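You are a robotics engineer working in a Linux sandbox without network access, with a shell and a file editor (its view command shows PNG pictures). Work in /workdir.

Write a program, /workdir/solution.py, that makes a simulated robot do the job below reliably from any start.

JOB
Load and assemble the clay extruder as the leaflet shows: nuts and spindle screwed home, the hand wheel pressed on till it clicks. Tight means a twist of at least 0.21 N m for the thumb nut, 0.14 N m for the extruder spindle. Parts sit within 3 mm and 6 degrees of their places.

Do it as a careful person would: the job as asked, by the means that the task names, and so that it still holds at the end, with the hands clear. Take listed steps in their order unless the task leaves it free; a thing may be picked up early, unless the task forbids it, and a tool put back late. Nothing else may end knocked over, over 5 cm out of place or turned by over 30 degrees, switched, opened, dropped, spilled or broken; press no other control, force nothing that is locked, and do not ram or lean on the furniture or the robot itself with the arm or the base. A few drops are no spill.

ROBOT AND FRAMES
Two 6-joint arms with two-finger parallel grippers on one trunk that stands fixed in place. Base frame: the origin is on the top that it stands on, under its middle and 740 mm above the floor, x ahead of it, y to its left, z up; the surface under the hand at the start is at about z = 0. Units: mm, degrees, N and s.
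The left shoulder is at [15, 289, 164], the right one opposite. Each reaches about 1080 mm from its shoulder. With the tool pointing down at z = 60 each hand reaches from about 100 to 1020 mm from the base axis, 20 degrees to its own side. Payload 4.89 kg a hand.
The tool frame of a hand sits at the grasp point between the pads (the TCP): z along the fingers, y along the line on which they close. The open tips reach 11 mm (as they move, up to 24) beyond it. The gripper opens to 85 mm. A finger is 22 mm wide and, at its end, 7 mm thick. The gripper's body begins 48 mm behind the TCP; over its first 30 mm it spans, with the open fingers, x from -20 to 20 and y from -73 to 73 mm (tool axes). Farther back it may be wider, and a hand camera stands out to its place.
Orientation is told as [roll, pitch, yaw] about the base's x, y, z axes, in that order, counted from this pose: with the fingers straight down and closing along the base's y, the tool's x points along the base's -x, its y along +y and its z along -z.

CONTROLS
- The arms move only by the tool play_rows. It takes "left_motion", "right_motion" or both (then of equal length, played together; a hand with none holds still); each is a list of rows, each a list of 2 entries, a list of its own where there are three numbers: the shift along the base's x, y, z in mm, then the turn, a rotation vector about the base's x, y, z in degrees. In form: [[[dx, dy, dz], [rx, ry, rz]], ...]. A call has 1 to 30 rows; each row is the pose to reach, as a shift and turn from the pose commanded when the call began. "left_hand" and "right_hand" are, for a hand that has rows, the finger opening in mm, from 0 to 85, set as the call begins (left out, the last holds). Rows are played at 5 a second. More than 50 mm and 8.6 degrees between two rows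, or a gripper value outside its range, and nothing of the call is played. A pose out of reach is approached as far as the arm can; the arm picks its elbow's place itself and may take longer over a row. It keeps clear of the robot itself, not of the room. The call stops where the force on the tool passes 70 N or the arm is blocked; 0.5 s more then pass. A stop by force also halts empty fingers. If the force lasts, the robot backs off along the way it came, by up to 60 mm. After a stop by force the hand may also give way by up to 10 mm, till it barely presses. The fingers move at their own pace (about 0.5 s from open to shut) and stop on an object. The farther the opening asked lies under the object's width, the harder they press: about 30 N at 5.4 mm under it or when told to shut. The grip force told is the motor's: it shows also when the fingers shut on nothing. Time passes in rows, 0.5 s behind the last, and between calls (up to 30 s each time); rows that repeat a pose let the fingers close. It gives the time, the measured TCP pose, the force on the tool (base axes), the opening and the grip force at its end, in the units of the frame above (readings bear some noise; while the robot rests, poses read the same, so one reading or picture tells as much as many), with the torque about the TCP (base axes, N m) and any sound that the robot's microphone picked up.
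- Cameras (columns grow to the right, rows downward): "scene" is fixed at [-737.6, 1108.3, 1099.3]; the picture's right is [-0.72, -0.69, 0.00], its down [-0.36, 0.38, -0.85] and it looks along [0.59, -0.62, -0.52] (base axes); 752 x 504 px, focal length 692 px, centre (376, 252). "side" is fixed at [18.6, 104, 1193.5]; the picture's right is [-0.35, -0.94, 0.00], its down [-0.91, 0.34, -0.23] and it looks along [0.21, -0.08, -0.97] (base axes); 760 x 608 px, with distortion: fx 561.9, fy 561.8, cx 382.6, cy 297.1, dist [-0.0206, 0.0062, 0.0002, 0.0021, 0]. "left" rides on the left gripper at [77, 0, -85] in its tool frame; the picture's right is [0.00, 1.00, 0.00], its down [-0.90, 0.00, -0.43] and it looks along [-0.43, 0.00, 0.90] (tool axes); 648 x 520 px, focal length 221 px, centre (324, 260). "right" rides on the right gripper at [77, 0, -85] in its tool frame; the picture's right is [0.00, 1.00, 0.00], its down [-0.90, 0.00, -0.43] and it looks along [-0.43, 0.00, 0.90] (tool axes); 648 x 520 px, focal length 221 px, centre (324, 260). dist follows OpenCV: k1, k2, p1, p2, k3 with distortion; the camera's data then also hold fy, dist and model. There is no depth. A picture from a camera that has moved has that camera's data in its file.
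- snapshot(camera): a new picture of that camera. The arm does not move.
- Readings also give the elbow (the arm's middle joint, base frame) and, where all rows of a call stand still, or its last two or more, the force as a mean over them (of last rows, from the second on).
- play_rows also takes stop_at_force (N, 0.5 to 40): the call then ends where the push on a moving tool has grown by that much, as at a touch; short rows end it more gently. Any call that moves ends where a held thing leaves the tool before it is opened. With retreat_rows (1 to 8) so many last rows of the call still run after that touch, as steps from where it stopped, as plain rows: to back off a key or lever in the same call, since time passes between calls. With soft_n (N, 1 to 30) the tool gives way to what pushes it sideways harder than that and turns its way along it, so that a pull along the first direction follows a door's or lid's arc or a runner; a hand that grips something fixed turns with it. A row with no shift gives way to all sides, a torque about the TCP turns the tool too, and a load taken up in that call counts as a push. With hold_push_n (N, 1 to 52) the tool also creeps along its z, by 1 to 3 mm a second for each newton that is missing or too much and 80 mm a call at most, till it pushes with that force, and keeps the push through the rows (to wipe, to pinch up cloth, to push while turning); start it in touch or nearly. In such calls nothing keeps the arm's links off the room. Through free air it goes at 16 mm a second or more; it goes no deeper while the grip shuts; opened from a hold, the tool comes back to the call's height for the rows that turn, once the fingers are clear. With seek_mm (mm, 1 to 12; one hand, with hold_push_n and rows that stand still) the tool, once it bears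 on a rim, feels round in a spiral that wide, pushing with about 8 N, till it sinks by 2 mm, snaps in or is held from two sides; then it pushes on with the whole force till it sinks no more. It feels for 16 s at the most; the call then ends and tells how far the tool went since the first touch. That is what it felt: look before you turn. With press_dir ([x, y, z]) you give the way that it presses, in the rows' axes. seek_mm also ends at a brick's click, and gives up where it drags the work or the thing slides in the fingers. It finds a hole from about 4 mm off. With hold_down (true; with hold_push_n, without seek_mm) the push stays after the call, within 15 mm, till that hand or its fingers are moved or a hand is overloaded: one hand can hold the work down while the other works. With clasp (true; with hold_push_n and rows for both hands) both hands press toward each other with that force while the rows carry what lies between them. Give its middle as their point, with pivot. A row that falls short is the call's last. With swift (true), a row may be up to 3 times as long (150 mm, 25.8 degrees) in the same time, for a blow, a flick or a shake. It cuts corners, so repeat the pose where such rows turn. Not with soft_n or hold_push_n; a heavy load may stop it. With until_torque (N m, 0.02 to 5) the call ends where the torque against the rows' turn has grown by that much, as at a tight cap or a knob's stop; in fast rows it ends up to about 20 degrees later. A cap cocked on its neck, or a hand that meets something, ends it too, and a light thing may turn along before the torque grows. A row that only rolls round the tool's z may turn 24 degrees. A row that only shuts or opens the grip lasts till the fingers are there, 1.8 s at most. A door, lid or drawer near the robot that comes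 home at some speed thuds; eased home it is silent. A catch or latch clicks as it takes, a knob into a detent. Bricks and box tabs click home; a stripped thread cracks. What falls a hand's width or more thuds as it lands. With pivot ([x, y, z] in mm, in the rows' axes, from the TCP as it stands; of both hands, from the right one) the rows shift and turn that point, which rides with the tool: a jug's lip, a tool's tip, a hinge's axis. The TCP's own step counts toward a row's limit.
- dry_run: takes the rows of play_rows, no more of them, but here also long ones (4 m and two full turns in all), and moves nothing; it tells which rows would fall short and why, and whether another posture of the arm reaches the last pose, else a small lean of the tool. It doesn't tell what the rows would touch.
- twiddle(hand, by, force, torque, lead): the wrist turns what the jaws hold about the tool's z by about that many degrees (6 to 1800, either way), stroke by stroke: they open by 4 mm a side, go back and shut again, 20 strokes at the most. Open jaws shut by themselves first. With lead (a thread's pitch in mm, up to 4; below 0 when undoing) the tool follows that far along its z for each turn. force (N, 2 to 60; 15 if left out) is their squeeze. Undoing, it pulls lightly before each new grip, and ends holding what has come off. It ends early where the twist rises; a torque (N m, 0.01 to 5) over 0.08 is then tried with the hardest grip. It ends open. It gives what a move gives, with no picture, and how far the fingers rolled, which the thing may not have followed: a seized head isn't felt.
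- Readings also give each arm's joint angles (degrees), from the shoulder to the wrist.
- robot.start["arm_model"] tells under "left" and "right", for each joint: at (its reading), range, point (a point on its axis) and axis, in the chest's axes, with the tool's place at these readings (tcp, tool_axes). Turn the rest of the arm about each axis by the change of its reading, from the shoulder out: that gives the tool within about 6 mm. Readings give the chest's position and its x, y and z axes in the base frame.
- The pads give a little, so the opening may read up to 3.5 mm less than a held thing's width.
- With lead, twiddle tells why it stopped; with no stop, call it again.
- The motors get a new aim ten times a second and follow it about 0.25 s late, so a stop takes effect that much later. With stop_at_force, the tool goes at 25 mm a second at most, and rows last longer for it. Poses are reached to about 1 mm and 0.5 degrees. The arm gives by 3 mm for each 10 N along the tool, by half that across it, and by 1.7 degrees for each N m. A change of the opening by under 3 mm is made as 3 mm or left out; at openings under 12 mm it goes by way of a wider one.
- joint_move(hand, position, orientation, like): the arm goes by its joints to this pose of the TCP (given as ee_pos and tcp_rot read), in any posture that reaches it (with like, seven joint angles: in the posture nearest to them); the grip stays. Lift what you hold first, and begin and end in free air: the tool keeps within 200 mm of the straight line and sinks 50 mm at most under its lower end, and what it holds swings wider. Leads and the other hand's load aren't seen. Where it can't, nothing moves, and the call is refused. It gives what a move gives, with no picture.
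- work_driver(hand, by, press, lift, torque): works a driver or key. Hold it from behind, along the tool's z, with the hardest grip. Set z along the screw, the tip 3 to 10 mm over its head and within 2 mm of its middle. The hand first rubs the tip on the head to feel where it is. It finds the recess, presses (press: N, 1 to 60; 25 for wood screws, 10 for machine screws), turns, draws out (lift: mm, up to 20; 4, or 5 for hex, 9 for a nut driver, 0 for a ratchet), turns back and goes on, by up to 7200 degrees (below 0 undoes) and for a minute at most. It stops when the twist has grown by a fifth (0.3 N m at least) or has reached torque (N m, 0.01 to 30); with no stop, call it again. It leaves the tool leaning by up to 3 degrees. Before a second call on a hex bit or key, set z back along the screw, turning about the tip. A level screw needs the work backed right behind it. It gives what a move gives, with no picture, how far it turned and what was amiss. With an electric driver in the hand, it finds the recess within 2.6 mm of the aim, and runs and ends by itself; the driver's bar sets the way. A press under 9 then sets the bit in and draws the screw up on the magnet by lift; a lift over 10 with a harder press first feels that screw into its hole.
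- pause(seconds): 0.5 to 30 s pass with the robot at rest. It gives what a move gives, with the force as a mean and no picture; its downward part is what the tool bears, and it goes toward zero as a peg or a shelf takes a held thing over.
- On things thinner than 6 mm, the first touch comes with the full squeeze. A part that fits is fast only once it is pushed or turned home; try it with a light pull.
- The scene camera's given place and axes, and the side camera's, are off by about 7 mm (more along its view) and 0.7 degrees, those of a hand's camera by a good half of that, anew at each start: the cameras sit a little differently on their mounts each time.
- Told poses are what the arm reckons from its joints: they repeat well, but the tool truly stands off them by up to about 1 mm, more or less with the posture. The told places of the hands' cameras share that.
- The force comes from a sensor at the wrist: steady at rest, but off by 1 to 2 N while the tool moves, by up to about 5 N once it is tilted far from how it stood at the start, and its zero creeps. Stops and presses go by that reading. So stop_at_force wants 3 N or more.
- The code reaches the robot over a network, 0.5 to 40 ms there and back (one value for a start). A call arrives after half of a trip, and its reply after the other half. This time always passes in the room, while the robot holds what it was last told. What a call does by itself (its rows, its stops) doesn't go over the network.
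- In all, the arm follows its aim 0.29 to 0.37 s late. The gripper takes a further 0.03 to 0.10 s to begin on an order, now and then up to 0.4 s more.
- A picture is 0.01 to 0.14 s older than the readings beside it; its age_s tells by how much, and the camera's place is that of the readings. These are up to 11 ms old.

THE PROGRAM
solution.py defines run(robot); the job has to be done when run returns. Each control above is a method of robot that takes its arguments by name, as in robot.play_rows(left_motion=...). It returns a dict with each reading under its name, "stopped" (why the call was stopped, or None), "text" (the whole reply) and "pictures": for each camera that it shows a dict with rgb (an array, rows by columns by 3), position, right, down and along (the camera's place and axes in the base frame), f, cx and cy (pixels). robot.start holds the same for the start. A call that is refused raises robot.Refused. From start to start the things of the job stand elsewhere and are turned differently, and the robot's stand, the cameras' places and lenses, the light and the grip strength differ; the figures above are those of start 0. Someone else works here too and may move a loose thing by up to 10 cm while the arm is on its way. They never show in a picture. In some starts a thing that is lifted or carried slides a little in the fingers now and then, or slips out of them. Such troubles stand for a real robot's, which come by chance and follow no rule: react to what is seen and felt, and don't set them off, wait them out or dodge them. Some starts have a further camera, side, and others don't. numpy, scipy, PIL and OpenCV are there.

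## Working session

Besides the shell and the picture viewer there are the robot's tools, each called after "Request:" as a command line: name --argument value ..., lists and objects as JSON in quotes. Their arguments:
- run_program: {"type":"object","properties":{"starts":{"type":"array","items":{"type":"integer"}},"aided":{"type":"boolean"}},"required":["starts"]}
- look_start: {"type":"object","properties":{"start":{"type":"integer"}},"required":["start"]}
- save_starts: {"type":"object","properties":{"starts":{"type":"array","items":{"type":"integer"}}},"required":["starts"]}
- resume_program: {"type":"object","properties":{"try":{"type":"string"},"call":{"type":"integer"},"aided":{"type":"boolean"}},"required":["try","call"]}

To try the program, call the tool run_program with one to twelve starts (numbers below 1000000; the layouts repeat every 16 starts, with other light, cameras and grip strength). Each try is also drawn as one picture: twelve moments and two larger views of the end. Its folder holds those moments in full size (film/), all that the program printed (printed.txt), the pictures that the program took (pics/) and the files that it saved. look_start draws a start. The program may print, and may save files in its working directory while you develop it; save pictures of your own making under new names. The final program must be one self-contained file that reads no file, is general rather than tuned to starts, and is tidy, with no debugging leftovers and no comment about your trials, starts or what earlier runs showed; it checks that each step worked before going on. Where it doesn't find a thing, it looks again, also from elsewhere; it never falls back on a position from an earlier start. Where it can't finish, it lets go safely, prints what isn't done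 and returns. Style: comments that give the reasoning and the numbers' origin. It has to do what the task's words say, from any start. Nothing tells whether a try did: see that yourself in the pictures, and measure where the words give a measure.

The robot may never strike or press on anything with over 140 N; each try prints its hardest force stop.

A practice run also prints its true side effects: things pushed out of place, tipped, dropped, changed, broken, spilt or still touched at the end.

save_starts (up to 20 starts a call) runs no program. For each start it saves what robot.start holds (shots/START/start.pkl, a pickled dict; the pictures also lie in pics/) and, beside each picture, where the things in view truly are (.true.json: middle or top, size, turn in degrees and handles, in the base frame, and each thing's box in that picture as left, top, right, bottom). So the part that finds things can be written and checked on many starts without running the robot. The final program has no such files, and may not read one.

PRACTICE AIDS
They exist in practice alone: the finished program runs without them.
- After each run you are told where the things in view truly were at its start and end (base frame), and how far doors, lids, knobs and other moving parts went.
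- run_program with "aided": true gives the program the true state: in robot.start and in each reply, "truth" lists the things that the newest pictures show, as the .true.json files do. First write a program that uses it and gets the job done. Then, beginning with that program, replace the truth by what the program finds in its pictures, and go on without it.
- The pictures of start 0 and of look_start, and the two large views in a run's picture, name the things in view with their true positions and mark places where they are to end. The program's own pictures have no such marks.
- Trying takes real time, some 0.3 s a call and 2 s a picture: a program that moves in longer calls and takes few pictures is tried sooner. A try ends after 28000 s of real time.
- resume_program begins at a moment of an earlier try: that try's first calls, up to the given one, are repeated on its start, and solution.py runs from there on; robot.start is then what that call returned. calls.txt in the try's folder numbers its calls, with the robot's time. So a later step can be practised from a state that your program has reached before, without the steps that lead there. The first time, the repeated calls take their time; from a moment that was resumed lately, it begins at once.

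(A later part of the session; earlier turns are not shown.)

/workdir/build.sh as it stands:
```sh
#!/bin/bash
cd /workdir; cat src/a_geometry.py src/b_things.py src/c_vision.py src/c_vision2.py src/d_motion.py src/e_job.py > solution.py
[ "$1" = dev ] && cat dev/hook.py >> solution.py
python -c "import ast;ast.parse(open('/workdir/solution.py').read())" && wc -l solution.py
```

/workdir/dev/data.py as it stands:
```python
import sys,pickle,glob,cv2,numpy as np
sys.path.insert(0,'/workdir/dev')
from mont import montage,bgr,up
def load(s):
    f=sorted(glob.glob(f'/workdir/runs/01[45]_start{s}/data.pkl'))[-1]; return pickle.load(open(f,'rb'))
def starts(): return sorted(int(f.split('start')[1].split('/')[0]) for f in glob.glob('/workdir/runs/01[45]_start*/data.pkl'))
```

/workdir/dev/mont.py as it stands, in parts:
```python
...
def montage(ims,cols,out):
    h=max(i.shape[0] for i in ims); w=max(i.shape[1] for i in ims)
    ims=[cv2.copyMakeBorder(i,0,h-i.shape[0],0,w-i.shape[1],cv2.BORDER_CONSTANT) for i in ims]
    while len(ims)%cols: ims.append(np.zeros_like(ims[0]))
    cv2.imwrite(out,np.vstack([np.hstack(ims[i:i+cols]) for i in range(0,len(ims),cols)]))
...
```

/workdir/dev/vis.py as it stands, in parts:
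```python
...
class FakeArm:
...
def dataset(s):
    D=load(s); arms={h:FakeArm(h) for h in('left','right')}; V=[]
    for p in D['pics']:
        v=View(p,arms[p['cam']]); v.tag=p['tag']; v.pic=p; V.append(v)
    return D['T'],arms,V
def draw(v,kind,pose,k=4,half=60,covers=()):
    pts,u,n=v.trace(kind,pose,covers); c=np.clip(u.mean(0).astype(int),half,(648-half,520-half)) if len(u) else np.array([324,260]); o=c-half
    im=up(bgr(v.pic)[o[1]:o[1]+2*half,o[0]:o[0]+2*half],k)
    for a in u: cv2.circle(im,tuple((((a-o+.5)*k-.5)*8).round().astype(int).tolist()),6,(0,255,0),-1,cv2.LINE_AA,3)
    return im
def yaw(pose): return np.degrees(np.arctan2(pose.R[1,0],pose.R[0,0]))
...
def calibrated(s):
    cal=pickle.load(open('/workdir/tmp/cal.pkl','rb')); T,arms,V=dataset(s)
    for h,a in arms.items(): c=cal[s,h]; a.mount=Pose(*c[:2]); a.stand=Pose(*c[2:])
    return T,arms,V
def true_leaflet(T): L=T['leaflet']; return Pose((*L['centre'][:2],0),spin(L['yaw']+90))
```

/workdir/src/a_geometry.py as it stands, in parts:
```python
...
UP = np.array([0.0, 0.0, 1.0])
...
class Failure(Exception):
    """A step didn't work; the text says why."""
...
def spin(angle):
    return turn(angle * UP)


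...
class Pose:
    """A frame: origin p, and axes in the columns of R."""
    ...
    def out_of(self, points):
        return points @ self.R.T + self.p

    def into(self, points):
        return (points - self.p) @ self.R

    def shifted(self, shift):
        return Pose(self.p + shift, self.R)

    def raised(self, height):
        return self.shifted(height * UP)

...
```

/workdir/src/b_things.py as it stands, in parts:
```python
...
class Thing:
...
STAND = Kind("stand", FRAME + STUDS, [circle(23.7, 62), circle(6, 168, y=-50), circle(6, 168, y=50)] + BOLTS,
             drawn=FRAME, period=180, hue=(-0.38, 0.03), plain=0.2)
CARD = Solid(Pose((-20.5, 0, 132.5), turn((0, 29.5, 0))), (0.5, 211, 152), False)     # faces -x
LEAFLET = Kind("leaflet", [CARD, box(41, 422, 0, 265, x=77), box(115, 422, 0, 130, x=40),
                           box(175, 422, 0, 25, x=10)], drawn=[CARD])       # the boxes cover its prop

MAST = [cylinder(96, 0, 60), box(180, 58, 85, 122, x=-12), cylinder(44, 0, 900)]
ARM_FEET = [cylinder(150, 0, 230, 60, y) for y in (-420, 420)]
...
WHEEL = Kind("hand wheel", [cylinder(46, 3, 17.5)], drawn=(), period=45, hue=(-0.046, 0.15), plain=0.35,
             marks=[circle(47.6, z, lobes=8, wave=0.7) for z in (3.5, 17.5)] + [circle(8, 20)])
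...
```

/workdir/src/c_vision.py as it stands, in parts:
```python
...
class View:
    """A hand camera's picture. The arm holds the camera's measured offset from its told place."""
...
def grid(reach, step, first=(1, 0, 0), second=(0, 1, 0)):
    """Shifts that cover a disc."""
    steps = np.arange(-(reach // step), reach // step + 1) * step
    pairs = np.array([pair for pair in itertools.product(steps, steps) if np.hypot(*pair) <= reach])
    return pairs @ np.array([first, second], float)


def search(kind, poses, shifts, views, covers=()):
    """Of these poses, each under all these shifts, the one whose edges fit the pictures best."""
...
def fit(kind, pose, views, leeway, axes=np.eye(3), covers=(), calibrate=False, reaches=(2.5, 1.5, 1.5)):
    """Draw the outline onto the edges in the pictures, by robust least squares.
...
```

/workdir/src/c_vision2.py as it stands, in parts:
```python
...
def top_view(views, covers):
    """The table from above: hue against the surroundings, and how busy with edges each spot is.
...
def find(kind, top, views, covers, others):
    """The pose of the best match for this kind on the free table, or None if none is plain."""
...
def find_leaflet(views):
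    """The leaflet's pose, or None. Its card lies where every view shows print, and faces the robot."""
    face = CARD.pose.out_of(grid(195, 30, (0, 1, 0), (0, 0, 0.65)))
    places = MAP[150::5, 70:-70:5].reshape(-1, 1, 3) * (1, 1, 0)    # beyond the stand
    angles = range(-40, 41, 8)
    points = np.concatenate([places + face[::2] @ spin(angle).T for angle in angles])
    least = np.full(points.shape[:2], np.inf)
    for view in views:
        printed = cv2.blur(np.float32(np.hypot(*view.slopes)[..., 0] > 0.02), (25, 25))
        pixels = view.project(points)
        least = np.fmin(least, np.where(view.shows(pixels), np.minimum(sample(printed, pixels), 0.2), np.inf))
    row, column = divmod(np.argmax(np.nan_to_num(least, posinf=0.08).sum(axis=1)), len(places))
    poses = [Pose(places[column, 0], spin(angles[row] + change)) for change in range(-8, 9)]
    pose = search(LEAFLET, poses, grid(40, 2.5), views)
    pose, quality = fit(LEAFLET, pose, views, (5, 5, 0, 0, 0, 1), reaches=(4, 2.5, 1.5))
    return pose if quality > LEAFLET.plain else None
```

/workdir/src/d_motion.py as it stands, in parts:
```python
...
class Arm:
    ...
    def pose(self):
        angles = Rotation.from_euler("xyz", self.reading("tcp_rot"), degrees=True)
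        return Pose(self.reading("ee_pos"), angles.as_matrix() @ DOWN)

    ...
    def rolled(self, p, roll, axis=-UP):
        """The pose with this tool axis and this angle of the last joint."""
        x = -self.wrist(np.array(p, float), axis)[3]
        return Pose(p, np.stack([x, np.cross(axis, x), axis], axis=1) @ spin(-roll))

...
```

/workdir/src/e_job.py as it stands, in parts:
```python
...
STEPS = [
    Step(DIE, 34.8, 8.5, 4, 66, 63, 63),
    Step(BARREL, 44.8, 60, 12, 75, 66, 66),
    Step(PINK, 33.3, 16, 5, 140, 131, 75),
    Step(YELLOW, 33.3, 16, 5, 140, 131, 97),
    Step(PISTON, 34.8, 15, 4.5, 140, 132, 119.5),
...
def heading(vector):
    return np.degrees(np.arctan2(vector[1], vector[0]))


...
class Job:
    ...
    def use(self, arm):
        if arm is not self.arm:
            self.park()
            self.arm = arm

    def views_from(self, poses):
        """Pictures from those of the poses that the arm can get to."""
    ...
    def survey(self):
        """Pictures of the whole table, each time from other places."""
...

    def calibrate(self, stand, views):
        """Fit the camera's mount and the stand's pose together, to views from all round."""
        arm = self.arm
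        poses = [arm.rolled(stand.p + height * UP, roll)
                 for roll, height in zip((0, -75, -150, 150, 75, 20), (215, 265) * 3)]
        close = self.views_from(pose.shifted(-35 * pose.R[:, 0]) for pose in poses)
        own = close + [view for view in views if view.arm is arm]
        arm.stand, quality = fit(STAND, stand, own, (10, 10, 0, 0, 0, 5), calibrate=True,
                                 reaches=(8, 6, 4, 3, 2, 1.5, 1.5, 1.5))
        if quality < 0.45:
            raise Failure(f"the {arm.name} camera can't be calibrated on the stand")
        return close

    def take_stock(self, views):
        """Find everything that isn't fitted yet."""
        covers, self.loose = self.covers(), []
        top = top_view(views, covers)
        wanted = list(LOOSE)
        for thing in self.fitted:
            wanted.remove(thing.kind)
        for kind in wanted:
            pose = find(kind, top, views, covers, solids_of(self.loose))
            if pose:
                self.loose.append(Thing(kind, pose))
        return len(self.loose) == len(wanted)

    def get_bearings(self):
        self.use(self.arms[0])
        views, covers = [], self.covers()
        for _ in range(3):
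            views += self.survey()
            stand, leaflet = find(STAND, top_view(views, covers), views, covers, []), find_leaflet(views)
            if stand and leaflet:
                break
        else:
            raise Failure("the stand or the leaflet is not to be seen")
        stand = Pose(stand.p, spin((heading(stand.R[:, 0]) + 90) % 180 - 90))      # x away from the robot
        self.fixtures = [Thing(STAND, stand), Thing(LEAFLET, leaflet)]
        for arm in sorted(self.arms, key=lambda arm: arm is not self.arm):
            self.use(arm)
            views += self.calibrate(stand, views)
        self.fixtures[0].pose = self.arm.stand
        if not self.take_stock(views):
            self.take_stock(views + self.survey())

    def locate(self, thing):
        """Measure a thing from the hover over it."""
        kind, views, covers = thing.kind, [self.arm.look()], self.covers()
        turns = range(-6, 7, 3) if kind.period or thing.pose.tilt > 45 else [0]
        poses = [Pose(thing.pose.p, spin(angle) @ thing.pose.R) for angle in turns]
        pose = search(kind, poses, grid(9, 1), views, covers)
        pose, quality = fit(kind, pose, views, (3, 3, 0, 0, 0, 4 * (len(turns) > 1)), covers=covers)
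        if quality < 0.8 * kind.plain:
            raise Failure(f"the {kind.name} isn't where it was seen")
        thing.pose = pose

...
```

```bash
cd /workdir; cat > dev/t_leaf2.py <<'E'
exec(open('/workdir/dev/vis.py').read())
for s in starts():
    T,arms,V=dataset(s); V=[v for v in V if v.tag=='survey']; c=MAST+ARM_FEET
    st=find(STAND,top_view(V,c),V,c,[]); qs=[]
    for a in arms.values():
        a.stand,q=fit(STAND,st,[v for v in V if v.arm is a],(10, 10, 0, 0, 0, 5), calibrate=True,reaches=(8, 6, 4, 3, 2, 1.5, 1.5, 1.5)); qs.append(q)
    LEAFLET.plain=0; p=find_leaflet(V); t=true_leaflet(T)
    print(s,np.array(qs),p and (t.into(p.p),round(yaw(p)-yaw(t),1),round(fit(LEAFLET,p,V,(5,5,0,0,0,1))[1],2)))
E
python dev/t_leaf2.py
```

```text
16 [0.63 0.7 ] (array([-1.27,  0.19,  0.  ]), np.float64(-0.5), np.float64(0.57))
17 [0.52 0.71] (array([-4.61, -0.21,  0.  ]), np.float64(0.0), np.float64(0.42))
18 [0.69 0.71] (array([-7.52,  0.64,  0.  ]), np.float64(1.0), np.float64(0.47))
19 [0.73 0.72] (array([-0.04, 22.19,  0.  ]), np.float64(0.5), np.float64(0.4))
20 [0.66 0.72] (array([-1.07,  0.36,  0.  ]), np.float64(-0.5), np.float64(0.64))
21 [0.69 0.58] (array([1.3 , 2.16, 0.  ]), np.float64(0.3), np.float64(0.61))
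22 [0.71 0.72] (array([-21.98,   1.  ,   0.  ]), np.float64(0.5), np.float64(0.28))
23 [0.69 0.73] (array([-10.42, -10.53,   0.  ]), np.float64(2.1), np.float64(0.26))
24 [0.69 0.7 ] (array([ 0.69, -1.04,  0.  ]), np.float64(0.1), np.float64(0.71))
25 [0.48 0.26] (array([  5.75, -57.14,   0.  ]), np.float64(3.5), np.float64(0.18))
26 [0.65 0.55] (array([2.49, 1.26, 0.  ]), np.float64(-0.2), np.float64(0.55))
27 [0.63 0.69] (array([-2.24,  0.61,  0.  ]), np.float64(-0.6), np.float64(0.6))
28 [0.7  0.71] (array([1.25, 1.04, 0.  ]), np.float64(-0.3), np.float64(0.76))
29 [0.69 0.69] (array([-0.08, -0.58,  0.  ]), np.float64(-0.2), np.float64(0.77))
30 [0.67 0.64] (array([0.14, 1.47, 0.  ]), np.float64(0.1), np.float64(0.63))
31 [0.66 0.69] (array([28.21, 91.94,  0.  ]), np.float64(-10.0), np.float64(0.2))
```

```bash
cd /workdir; python - <<'E'
s=open('src/c_vision2.py').read()
s=s.replace("face = CARD.pose.out_of(grid(195, 30, (0, 1, 0), (0, 0, 0.65)))","face = CARD.pose.out_of(np.array(list(itertools.product([0], range(-195, 196, 30), range(-140, 101, 48)))))")
s=s.replace("face[::2] @","face @")
s+='''

def calibrate(stand, views):
    """Fit one camera's mount and the stand's pose together; returns whether they agree."""
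    arm = views[0].arm
    arm.mount = Pose()
    stand = search(STAND, [stand], grid(12, 1.5), views)
    # The reaches shrink from what the mount's error can amount to, in pixels, to the edges' width.
    arm.stand, quality = fit(STAND, stand, views, (10, 10, 0, 0, 0, 5), calibrate=True,
                             reaches=(10, 8, 6, 5, 4, 3, 2, 1.5, 1.5, 1.5))
    return quality
'''
open('src/c_vision2.py','w').write(s)
E
cat > dev/t_leaf2.py <<'E'
exec(open('/workdir/dev/vis.py').read())
cal=pickle.load(open('/workdir/tmp/cal.pkl','rb'))
for s in starts()[int(sys.argv[1])::2]:
    T,arms,V0=dataset(s); V=[v for v in V0 if v.tag=='survey']; c=MAST+ARM_FEET
    st=find(STAND,top_view(V,c),V,c,[])
    qs=[calibrate(st,[v for v in V if v.arm is a]) for a in arms.values()]
    LEAFLET.plain=0; p=find_leaflet(V); t=true_leaflet(T)
    ql=round(fit(LEAFLET,p,V,(5,5,0,0,0,1))[1],2)
    qs+=[calibrate(st,[v for v in V0 if v.arm is a and v.tag in('survey','stand')]) for a in arms.values()]
    print(s,np.array(qs),t.into(p.p),round(yaw(p)-yaw(t),1),ql,[float(np.abs(a.mount.p-cal[s,h][0]).max().round(2)) for h,a in arms.items()])
E
OMP_NUM_THREADS=1 python dev/t_leaf2.py 0 > tmp/o0 2>&1 & OMP_NUM_THREADS=1 python dev/t_leaf2.py 1 > tmp/o1 2>&1; wait; cat tmp/o0 tmp/o1
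```

```text
16 [0.63 0.7  0.65 0.68] [-1.09  0.23  0.  ] -0.5 0.57 [0.0, 0.0]
18 [0.69 0.53 0.67 0.4 ] [ 0.3 -1.3  0. ] 0.2 0.72 [0.0, 3.71]
20 [0.66 0.72 0.69 0.69] [-1.07  0.36  0.  ] -0.5 0.64 [0.0, 0.0]
22 [0.71 0.72 0.71 0.7 ] [ 1.5  -0.03  0.  ] 0.5 0.71 [0.0, 0.0]
24 [0.69 0.7  0.69 0.67] [ 0.69 -1.04  0.  ] 0.1 0.71 [0.0, 0.0]
26 [0.65 0.67 0.62 0.65] [1.46 2.95 0.  ] -0.4 0.62 [0.03, 0.0]
28 [0.7  0.71 0.7  0.65] [1.26 1.05 0.  ] -0.3 0.76 [0.0, 0.0]
30 [0.67 0.64 0.66 0.62] [0.14 1.43 0.  ] 0.1 0.63 [0.0, 0.0]
17 [0.62 0.71 0.63 0.67] [-1.86  2.94  0.  ] -0.5 0.57 [0.0, 0.01]
19 [0.73 0.72 0.71 0.69] [-1.16  1.79  0.  ] 0.1 0.59 [0.0, 0.0]
21 [0.69 0.68 0.69 0.66] [1.11 2.12 0.  ] 0.2 0.64 [0.0, 0.0]
23 [0.69 0.73 0.68 0.71] [ 0.84 -0.49  0.  ] 0.4 0.78 [0.0, 0.0]
25 [0.69 0.7  0.7  0.66] [0.96 1.6  0.  ] -0.2 0.71 [0.0, 0.0]
27 [0.63 0.69 0.65 0.64] [ 3.68 -2.    0.  ] -2.6 0.38 [0.0, 0.0]
29 [0.69 0.69 0.68 0.67] [-0.08 -0.59  0.  ] -0.2 0.78 [0.0, 0.0]
31 [0.66 0.69 0.65 0.68] [0.21 1.79 0.  ] -0.5 0.62 [0.0, 0.01]
```

```bash
cd /workdir; python - <<'E'
s=open('src/c_vision2.py').read()
s=s[:s.index('def calibrate')]+'''def calibrate(stand, views):
    """Fit one camera's mount and the stand's pose together; returns the quality of the fit."""
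    arm, fits = views[0].arm, []
    # The outline can catch on a neighbouring edge, so a poor fit is begun again from other offsets.
    for offset in np.vstack([np.zeros(3), np.diag([4, 4, 9]), -np.diag([4, 4, 9])]):
        arm.mount = Pose(offset)
        pose, quality = fit(STAND, stand, views, (10, 10, 0, 0, 0, 5), calibrate=True,
                            reaches=(8, 6, 4, 3, 2, 1.5, 1.5, 1.5))
        fits.append((quality, pose, arm.mount))
        if quality > 0.6:
            break
    quality, arm.stand, arm.mount = max(fits, key=lambda entry: entry[0])
    return quality
'''
open('src/c_vision2.py','w').write(s)
s=open('src/b_things.py').read()
s=s.replace("drawn=[CARD])       # the boxes cover its prop","drawn=[CARD], plain=0.33)     # the boxes cover its prop")
open('src/b_things.py','w').write(s)
s=open('src/e_job.py').read()
a=s.index('    def calibrate(self'); b=s.index('    def take_stock')
s=s[:a]+'''    def circle_stand(self):
        """Pictures of the stand from all round and from two heights, which tell the camera's mount."""
        centre = self.arm.stand.p
        poses = [self.arm.rolled(centre + height * UP, roll)
                 for roll, height in zip((0, -75, -150, 150, 75, 20), (215, 265) * 3)]
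        return self.views_from(pose.shifted(-35 * pose.R[:, 0]) for pose in poses)

'''+s[b:]
a=s.index('    def get_bearings'); b=s.index('    def locate')
s=s[:a]+'''    def calibrated(self, stand, views):
        owns = [[view for view in views if view.arm is arm] for arm in self.arms]
        return all(own and calibrate(stand, own) > 0.45 for own in owns)

    def get_bearings(self):
        """Find stand and leaflet from high up; after that the hands may come closer."""
        self.use(self.arms[0])
        views, covers = [], self.covers()
        for _ in range(3):
            views += self.survey()
            stand = find(STAND, top_view(views, covers), views, covers, [])
            stand = stand and Pose(stand.p, spin((heading(stand.R[:, 0]) + 90) % 180 - 90))
            leaflet = stand and self.calibrated(stand, views) and find_leaflet(views)
            if leaflet:
                break
        else:
            raise Failure("the stand or the leaflet is not to be seen")
        self.fixtures = [Thing(STAND, self.arm.stand), Thing(LEAFLET, leaflet)]
        for arm in sorted(self.arms, key=lambda arm: arm is not self.arm):
            self.use(arm)
            views += self.circle_stand()
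        if not self.calibrated(self.arm.stand, views):
            raise Failure("the cameras can't be calibrated on the stand")
        self.fixtures[0].pose = self.arm.stand
        if not self.take_stock(views):
            self.take_stock(views + self.survey())

'''+s[b:]
open('src/e_job.py','w').write(s)
E
OMP_NUM_THREADS=1 python dev/t_leaf2.py 0 > tmp/o0 2>&1 & OMP_NUM_THREADS=1 python dev/t_leaf2.py 1 > tmp/o1 2>&1; wait; cat tmp/o0 tmp/o1 | awk '{print $1,$2,$3,$4,$5,$(NF-2),$(NF-1),$NF}' | paste - -; ./build.sh dev
```

```text
16 [0.63 0.7 0.65 0.68] 0.57 [0.0, 0.0]	18 [0.69 0.71 0.67 0.67] 0.73 [0.0, 0.0]
20 [0.66 0.72 0.69 0.69] 0.64 [0.0, 0.0]	22 [0.71 0.72 0.71 0.7 0.71 [0.0, 0.0]
24 [0.69 0.7 0.69 0.67] 0.71 [0.0, 0.0]	26 [0.65 0.67 0.62 0.65] 0.61 [0.07, 0.01]
28 [0.7 0.71 0.7 0.65] 0.76 [0.0, 0.0]	30 [0.67 0.64 0.66 0.62] 0.63 [0.0, 0.01]
17 [0.62 0.71 0.63 0.67] 0.57 [0.0, 0.0]	19 [0.73 0.72 0.71 0.69] 0.59 [0.0, 0.0]
21 [0.69 0.68 0.69 0.66] 0.64 [0.0, 0.0]	23 [0.69 0.73 0.68 0.7 0.78 [0.0, 0.0]
25 [0.69 0.7 0.7 0.66] 0.71 [0.01, 0.04]	27 [0.63 0.69 0.65 0.64] 0.38 [0.0, 0.0]
29 [0.69 0.69 0.68 0.67] 0.77 [0.0, 0.0]	31 [0.66 0.69 0.65 0.68] 0.62 [0.0, 0.0]
1229 solution.py
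```

Request:
run_program --starts '[18]' --aided true

```text
start 18: the program ran to its end; ended at 1330 s after 700 calls; force stops 0; side effects: none; picture: runs/016_start18/film.png
truly, at the start (base frame, mm): star die middle [109.0, -1.0, 6.0], turned -77.0 degrees; extruder barrel middle [142.0, 205.0, 37.0], turned 4.0 degrees; pink clay billet middle [241.0, 166.0, 11.0], turned -44.0 degrees; yellow clay billet middle [430.0, 23.0, 11.0], turned -30.0 degrees; extruder piston middle [203.0, 71.0, 10.0], turned -42.0 degrees; extruder yoke middle [344.0, -229.0, 5.0], turned 170.0 degrees; thumb nut middle [222.0, -2.0, 8.0], turned -99.0 degrees; thumb nut middle [256.0, -122.0, 8.0], turned 146.0 degrees; extruder spindle middle [483.0, -265.0, 11.0], turned -94.0 degrees; hand wheel middle [486.0, -79.0, 10.0], turned -90.0 degrees; leaflet middle [573.0, 331.0, 133.0], turned -81.0 degrees; blue clay billet middle [335.0, 340.0, 11.0], turned -90.0 degrees
truly, at the end (base frame, mm): star die middle [314.0, 15.0, 69.0], turned -92.0 degrees; extruder barrel middle [314.0, 15.0, 103.0], turned -24.0 degrees; pink clay billet middle [314.0, 14.0, 86.0], turned -55.0 degrees; yellow clay billet middle [314.0, 16.0, 108.0], turned -37.0 degrees; extruder piston middle [315.0, 15.0, 129.0], turned -41.0 degrees; extruder yoke middle [315.0, 15.0, 145.0], turned -90.0 degrees; thumb nut middle [315.0, -35.0, 158.0], turned -43.0 degrees; thumb nut middle [315.0, 65.0, 158.0], turned 143.0 degrees; extruder spindle middle [315.0, 15.0, 175.0], turned -111.0 degrees; hand wheel middle [315.0, 15.0, 209.0], turned -90.0 degrees; leaflet middle [573.0, 331.0, 133.0], turned -81.0 degrees; blue clay billet middle [335.0, 340.0, 11.0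], turned -90.0 degrees; spindle rest middle [295.0, -320.0, 12.0], turned -90.0 degrees; ribbon die middle [235.0, 235.0, 6.0], turned -90.0 degrees
  0.3, 175. ]), 0)
 459 r hand w grasped [486.7 -79.5  25.4] lean 0 op 49.6 17.8 ('err', array([ 0.9, -0.1, -0. ]), 'tilt', 1, 0)
 461 r hand w lifted  lean 0 op 49.6 18.0 ('err', array([ 0.5, -0.1, -0.4]), 'tilt', 1, 0)
 465 r hand w carried  lean 0 op 49.6 18.6 ('err', array([ 0.6,  0.1, -0.1]), 'tilt', 1, 0)
 471 r hand w felt [0.4 0.6 0.3] F [-0.2, -0.8, 3.9] False
 480 r hand w inspected [-0.6  0.4  3.7 -1.8 -0.2  0.5] (array([  0.3,   0.3, 210. ]), 0)
   stop 485 stopped in row 6 (right hand): the force on the tool changed by as much as was asked; the commanded pose now l
   heard snap call 486
 486 r hand w pressed [-0.1  0.5 -1.3] F [-5.3, -4.8, 33.7] snap
 493 r hand w inspected [-0.4  0.4  2.4 -2.4 -0.1  0.1] (array([  0.3,   0.3, 209. ]), 0)
   stop 498 stopped in row 6 (right hand): the force on the tool changed by as much as was asked; the commanded pose now l
 499 r hand w pressed [-0.4  0.7  0.1] F [-5.1, -5.6, 36.5] None
 506 r hand w inspected [-0.4  0.8  2.4  0.1 -2.1 -0.3] (array([  0.3,   0.3, 209. ]), 0)
   stop 511 stopped in row 6 (right hand): the force on the tool changed by as much as was asked; the commanded pose now l
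 512 r hand w pressed [ 0.4 -0.1  0.2] F [-5.3, -5.5, 36.2] None
 519 r hand w inspected [-0.2  0.7  2.6 -0.  -2.4 -1.4] (array([  0.3,   0.3, 209. ]), 0)
   stop 524 stopped in row 6 (right hand): the force on the tool changed by as much as was asked; the commanded pose now l
 525 r hand w pressed [ 0.7  0.1 -0. ] F [-4.9, -5.3, 34.0] None
 532 r hand w inspected [-0.1  0.4  2.8 -1.6 -0.1  0.5] (array([  0.3,   0.3, 209. ]), 0)
   stop 537 stopped in row 6 (right hand): the force on the tool changed by as much as was asked; the commanded pose now l
 538 r hand w pressed [ 0.5  0.4 -0.2] F [-5.3, -5.5, 33.7] None
 545 r hand w inspected [-0.4  0.7  2.3 -0.2 -2.1 -1.5] (array([  0.3,   0.3, 209. ]), 0)
   stop 550 stopped in row 6 (right hand): the force on the tool changed by as much as was asked; the commanded pose now l
 551 r hand w pressed [1.  0.4 0.1] F [-4.6, -5.5, 34.1] None
 558 r hand w inspected [-0.2  0.3  2.3  1.3  1.4 43.4] (array([  0.3,   0.3, 209. ]), 0)
   stop 563 stopped in row 6 (right hand): the force on the tool changed by as much as was asked; the commanded pose now l
 564 r hand w pressed [ 0.1 -0.   0.2] F [-4.9, -5.2, 34.0] None
 571 r hand w inspected [-0.2  0.8  2.6 -0.3 -2.4 -0.3] (array([  0.3,   0.3, 209. ]), 0)
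Stopped: the hand wheel doesn't go home. Not done: hand wheel.
real 504
```

```bash
cd /workdir; grep -v "changed by as much" runs/016_start18/printed.txt | sed "s/array//g; s/np.float64//g" | cut -c1-230 | head -75; wc -l runs/016_start18/calls.txt; sed -n 1,6p runs/016_start18/calls.txt | cut -c1-200; grep -c dry_run runs/016_start18/calls.txt
```

```text
 102 l star d grasped [113.3  -7.   28.2] lean 35 op 34.8 18.4 ('err', ([0.2, 0.2, 0.1]), 'tilt', 0, 0)
 104 l star d lifted  lean 35 op 34.8 18.5 ('err', ([-0.4,  0.2, -0. ]), 'tilt', 0, 0)
 108 l star d carried  lean 35 op 34.4 18.3 ('err', ([-2. , -0.2,  2.6]), 'tilt', 4, 0)
 127 l star d grasped [379.3 199.5  27.6] lean 0 op 34.8 18.5 ('err', ([-1.2, -0.1,  0. ]), 'tilt', 0, 0)
 129 l star d lifted  lean 0 op 34.8 18.5 ('err', ([-0.8, -0.1,  0.3]), 'tilt', 0, 0)
 133 l star d carried  lean 0 op 34.8 17.7 ('err', ([-1.1, -0.2, -0.3]), 'tilt', 0, 0)
 139 l star d felt [0.3 0.5 1.6] F [0.7, 0.3, -0.7] True
   stop 140 stopped in row 5 (left hand): it sank and bears again, or is held from two sides; the commanded pose is now th
 140 l star d sought [ 1.4  0.6 -1.4] F [-0.4, 0.7, 0.3] ['the left tool went since the first touch: [1.0, 0.0, -2.2]', 'chest position: [-0.1, -0.1, 164.1]', 'chest axes: [[1.0, 0.0, 0.0], [0.0, 1.0, 0.0], [0.0, 0.0, 1.0]]', 'sto
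 149 l star d inspected [ 0.8 -0.1 -0.7 -0.3 -0.  -1.1] (([ 1.8,  0.4, 69. ]), 0)
 159 l barrel grasped [140.5 204.5  70.5] lean 0 op 44.8 17.7 ('err', ([-0.4, -0.3,  0. ]), 'tilt', 0, 0)
 161 l barrel lifted  lean 0 op 44.8 17.8 ('err', ([-0.5, -0.3, -0.5]), 'tilt', 0, 0)
 165 l barrel carried  lean 0 op 44.8 17.8 ('err', ([-0.3, -0.6, -0.3]), 'tilt', 0, 0)
 171 l barrel felt [ 0.2 -0.  -0.1] F [0.0, 1.0, 2.6] False
 180 l barrel inspected [-0.7 -0.4 -0.3 -0.1  0.   0. ] (([ -0.2,   0.4, 103. ]), 0)
 190 l pink b grasped [240.1 165.2  34.7] lean 0 op 32.8 18.0 ('err', ([-0.7, -0. ,  0. ]), 'tilt', 0, 0)
 192 l pink b lifted  lean 0 op 32.8 17.9 ('err', ([-0.3, -0.6, -0.2]), 'tilt', 0, 0)
 196 l pink b carried  lean 1 op 32.4 18.1 ('err', ([-0.8, -0.5,  3. ]), 'tilt', 0, 0)
 202 l pink b felt [-0.3 -0.5 -1.5] F [0.3, 0.4, -0.1] False
 210 l pink b inspected [-0.4 -1.5 -0.5 -0.4  0.4 -0. ] (([ 0.8, -0.6, 86. ]), 0)
 220 l yellow grasped [430.2  23.   34.1] lean 0 op 32.8 17.7 ('err', ([-1.1,  0.8,  0. ]), 'tilt', 0, 0)
 222 l yellow lifted  lean 0 op 32.8 17.3 ('err', ([-0.8,  0.6,  0.6]), 'tilt', 0, 0)
 226 l yellow carried  lean 0 op 32.8 17.3 ('err', ([-1.3,  1. ,  0.9]), 'tilt', 0, 0)
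 232 l yellow felt [-0.7  0.1 -1.9] F [0.1, 0.5, -0.5] False
 240 l yellow inspected [-1.2  1.  -0.7  0.5  0.4  0. ] (([ -0.2,   1.4, 108. ]), 0)
 250 l piston grasped [202.5  70.6  33.4] lean 1 op 34.8 18.2 ('err', ([-0.8,  0.5, -0.5]), 'tilt', 0, 0)
 252 l piston lifted  lean 1 op 34.8 17.9 ('err', ([-1. ,  1.1,  0.1]), 'tilt', 0, 0)
 256 l piston carried  lean 0 op 34.8 17.7 ('err', ([-0.9,  0.2, -0.2]), 'tilt', 0, 0)
 262 l piston felt [ 0.5  0.  -1.6] F [0.2, 0.3, -0.6] False
 270 l piston inspected [-0.1 -0.  -1.1 -0.6  0.1  0. ] (([  0.8,   0.4, 129. ]), 0)
 283 r yoke   grasped [ 343.7 -229.8   26.2] lean 0 op 30.0 24.3 ('err', ([-0.6, -0.1,  0. ]), 'tilt', 0, 0)
 285 r yoke   lifted  lean 0 op 30.0 24.4 ('err', ([-0.4, -0.1,  0.4]), 'tilt', 0, 0)
 289 r yoke   carried  lean 0 op 30.0 24.2 ('err', ([-0.6, -0.3, -0.1]), 'tilt', 0, 0)
 295 r yoke   felt [ 0.3 -0.1 -0.1] F [0.0, 0.1, 1.3] False
 304 r yoke   inspected [ 0.4  0.1  0.3 -0.5 -0.   0. ] (([  0.3,   0.3, 145. ]), 0)
 314 r thumb  grasped [221.4  -1.8  29.7] lean 0 op 28.0 17.8 ('err', ([-0.6, -0.3,  0. ]), 'tilt', 1, 0)
 316 r thumb  lifted  lean 0 op 28.0 18.1 ('err', ([-0.5, -0.2, -0.8]), 'tilt', 1, 0)
 320 r thumb  carried  lean 0 op 28.0 18.3 ('err', ([-0.9, -0.5,  0.2]), 'tilt', 1, 0)
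 326 r thumb  felt [-0.2  0.3 -1. ] F [-0.1, 0.4, 0.5] True
 334 r thumb  inspected [-0.   0.1  7.8 -0.5  0.1  0. ] (([  0.3, -49.7, 166. ]), 0)
 342 r thumb  twiddled [ 0.5 -0.3 -2.8] F [-0.6, 0.1, -0.6] None
 343 r thumb  twiddled [ 0.3 -0.3 -6.1] F [0.2, 0.0, 0.3] None
 344 r thumb  twiddled [ 0.5  0.6 -7.1] F [-0.2, 0.1, 0.5] the twist at the wrist rose to the torque asked for
 352 r thumb  inspected [ 0.   0.2 -0.2 -0.4 -0.2  0. ] (([  0.3, -49.7, 158. ]), 0)
 362 r thumb  grasped [ 255.3 -122.1   29.2] lean 0 op 28.0 18.6 ('err', ([-0.1,  0.1,  0. ]), 'tilt', 0, 0)
 364 r thumb  lifted  lean 0 op 28.0 18.2 ('err', ([-1.1, -0.1,  0.1]), 'tilt', 0, 0)
 368 r thumb  carried  lean 0 op 28.0 18.4 ('err', ([-0.2,  0.1,  0.5]), 'tilt', 0, 0)
 374 r thumb  felt [-0.3 -0.2 -0.7] F [0.1, 0.4, 0.5] True
 382 r thumb  inspected [-0.1  0.7  7.8  2.   0.7 -0. ] (([  0.3, -49.7, 158. ]), 0)
 390 r thumb  twiddled [ 0.2  0.2 -3.4] F [-0.2, -0.3, 0.3] None
 391 r thumb  twiddled [ 0.1  1.1 -6.6] F [0.2, -0.2, 0.4] None
 392 r thumb  twiddled [ 0.  -0.1 -7. ] F [0.1, -0.5, 0.4] the twist at the wrist rose to the torque asked for
 400 r thumb  inspected [ 0.3 -0.  -0.3 -0.1 -0.7 -0. ] (([  0.3, -49.7, 158. ]), 0)
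 410 r spindl grasped [ 503.1 -255.5   28.8] lean 34 op 25.6 17.8 ('err', ([0.9, 0.8, 0.1]), 'tilt', 80, 81)
 412 r spindl lifted  lean 34 op 25.6 18.3 ('err', ([ 0.5,  0.2, -0.2]), 'tilt', 80, 81)
 416 r spindl carried  lean 47 op 25.6 18.4 ('err', ([ 0.6, -0.2, -0.1]), 'tilt', 1, 0)
 422 r spindl felt [0.5 0.6 0.9] F [-0.8, 0.5, 0.7] True
   stop 423 stopped in row 5 (right hand): it sank and bears again, or is held from two sides; the commanded pose is now t
 423 r spindl sought [0.4 0.4 0.6] F [0.5, -1.0, 1.8] ['the right tool went since the first touch: [0.0, 0.0, -0.2]', 'chest position: [-0.1, -0.1, 164.1]', 'chest axes: [[1.0, 0.0, 0.0], [0.0, 1.0, 0.0], [0.0, 0.0, 1.0]]', 'stopp
 432 r spindl inspected [-0.3  0.5  9.7 -0.3  0.   0. ] (([  0.3,   0.3, 185. ]), 0)
 440 r spindl twiddled [ 0.4  0.6 -7.2] F [0.0, 0.2, 0.6] None
 441 r spindl twiddled [ 0.2  0.2 -8.9] F [0.2, -0.3, 0.1] the twist at the wrist rose to the torque asked for
 449 r spindl inspected [-0.4  0.5  0.3 -0.1 -0.2  0. ] (([  0.3,   0.3, 175. ]), 0)
 459 r hand w grasped [486.7 -79.5  25.4] lean 0 op 49.6 17.8 ('err', ([ 0.9, -0.1, -0. ]), 'tilt', 1, 0)
 461 r hand w lifted  lean 0 op 49.6 18.0 ('err', ([ 0.5, -0.1, -0.4]), 'tilt', 1, 0)
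 465 r hand w carried  lean 0 op 49.6 18.6 ('err', ([ 0.6,  0.1, -0.1]), 'tilt', 1, 0)
 471 r hand w felt [0.4 0.6 0.3] F [-0.2, -0.8, 3.9] False
 480 r hand w inspected [-0.6  0.4  3.7 -1.8 -0.2  0.5] (([  0.3,   0.3, 210. ]), 0)
   heard snap call 486
 486 r hand w pressed [-0.1  0.5 -1.3] F [-5.3, -4.8, 33.7] snap
 493 r hand w inspected [-0.4  0.4  2.4 -2.4 -0.1  0.1] (([  0.3,   0.3, 209. ]), 0)
 499 r hand w pressed [-0.4  0.7  0.1] F [-5.1, -5.6, 36.5] None
 506 r hand w inspected [-0.4  0.8  2.4  0.1 -2.1 -0.3] (([  0.3,   0.3, 209. ]), 0)
 512 r hand w pressed [ 0.4 -0.1  0.2] F [-5.3, -5.5, 36.2] None
 519 r hand w inspected [-0.2  0.7  2.6 -0.  -2.4 -1.4] (([  0.3,   0.3, 209. ]), 0)
700 runs/016_start18/calls.txt
1 0.1 s dry_run
2 1.7 s play_rows
3 3.0 s play_rows
4 3.0 s dry_run
5 4.9 s play_rows
6 5.8 s play_rows
126
```

View /workdir/runs/016_start18/film.png

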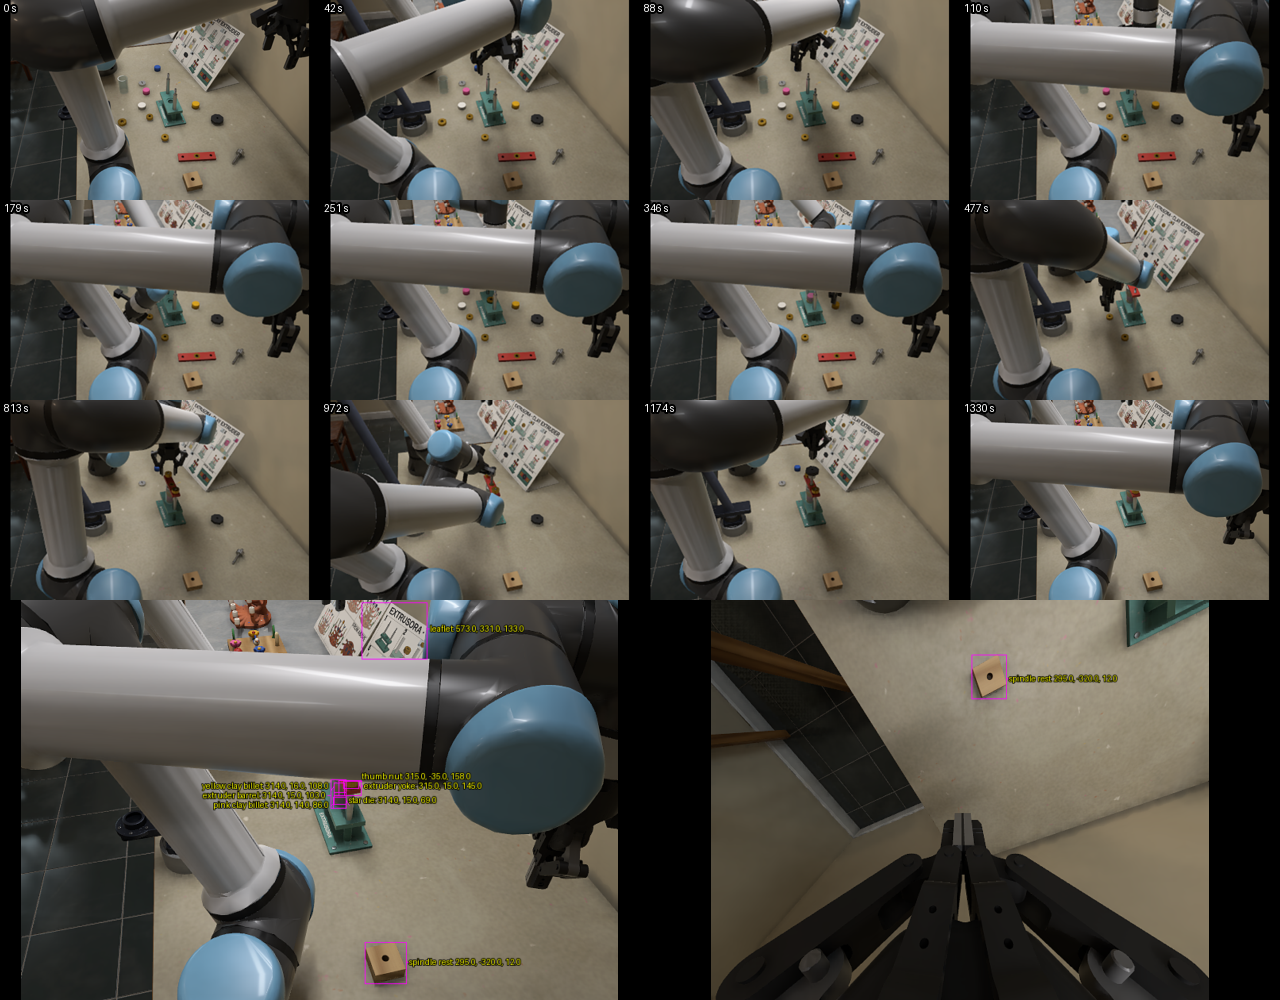

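```bash
cd /workdir; cat > dev/lg.py <<'E'
exec(open('/workdir/dev/vis.py').read())
src=open('/workdir/src/d_motion.py').read(); exec(src); exec(open('/workdir/src/e_job.py').read())
def log(run):
    return pickle.load(open(glob.glob(f'/workdir/runs/{run}*/log.pkl')[0],'rb'))
def view(p,between=None):
    a=FakeArm(p['cam']); a.mount=Pose(*p['mount']); a.stand=p['stand'] and Pose(*p['stand']); q=dict(p); q['rgb']=cv2.imdecode(p['rgb'],1)
    v=View(q,a,p['tag'] in('grasped','lifted','carried','measure_in_hand') if between is None else between); v.pic=q; v.tag=p['tag']; v.tool=Pose(*p['tool']); return v
E
cat > dev/t_in.py <<'E'
exec(open('/workdir/dev/lg.py').read())
L=log('016'); ims=[]
for p in L:
    if p['tag']=='carried':
        v=view(p); ims.append(draw(v,STEPS[p['step']].kind,v.tool@Pose(*p['extra']),2,95))
for p in [p for p in L if p['tag']=='inspect' and p['step']==9][2:4]:
    v=view(p); ims.append(draw(v,WHEEL,v.arm.stand.raised(199),4,47))
montage(ims,5,'tmp/a.png')
E
python dev/t_in.py
```

```text
(no output)
```

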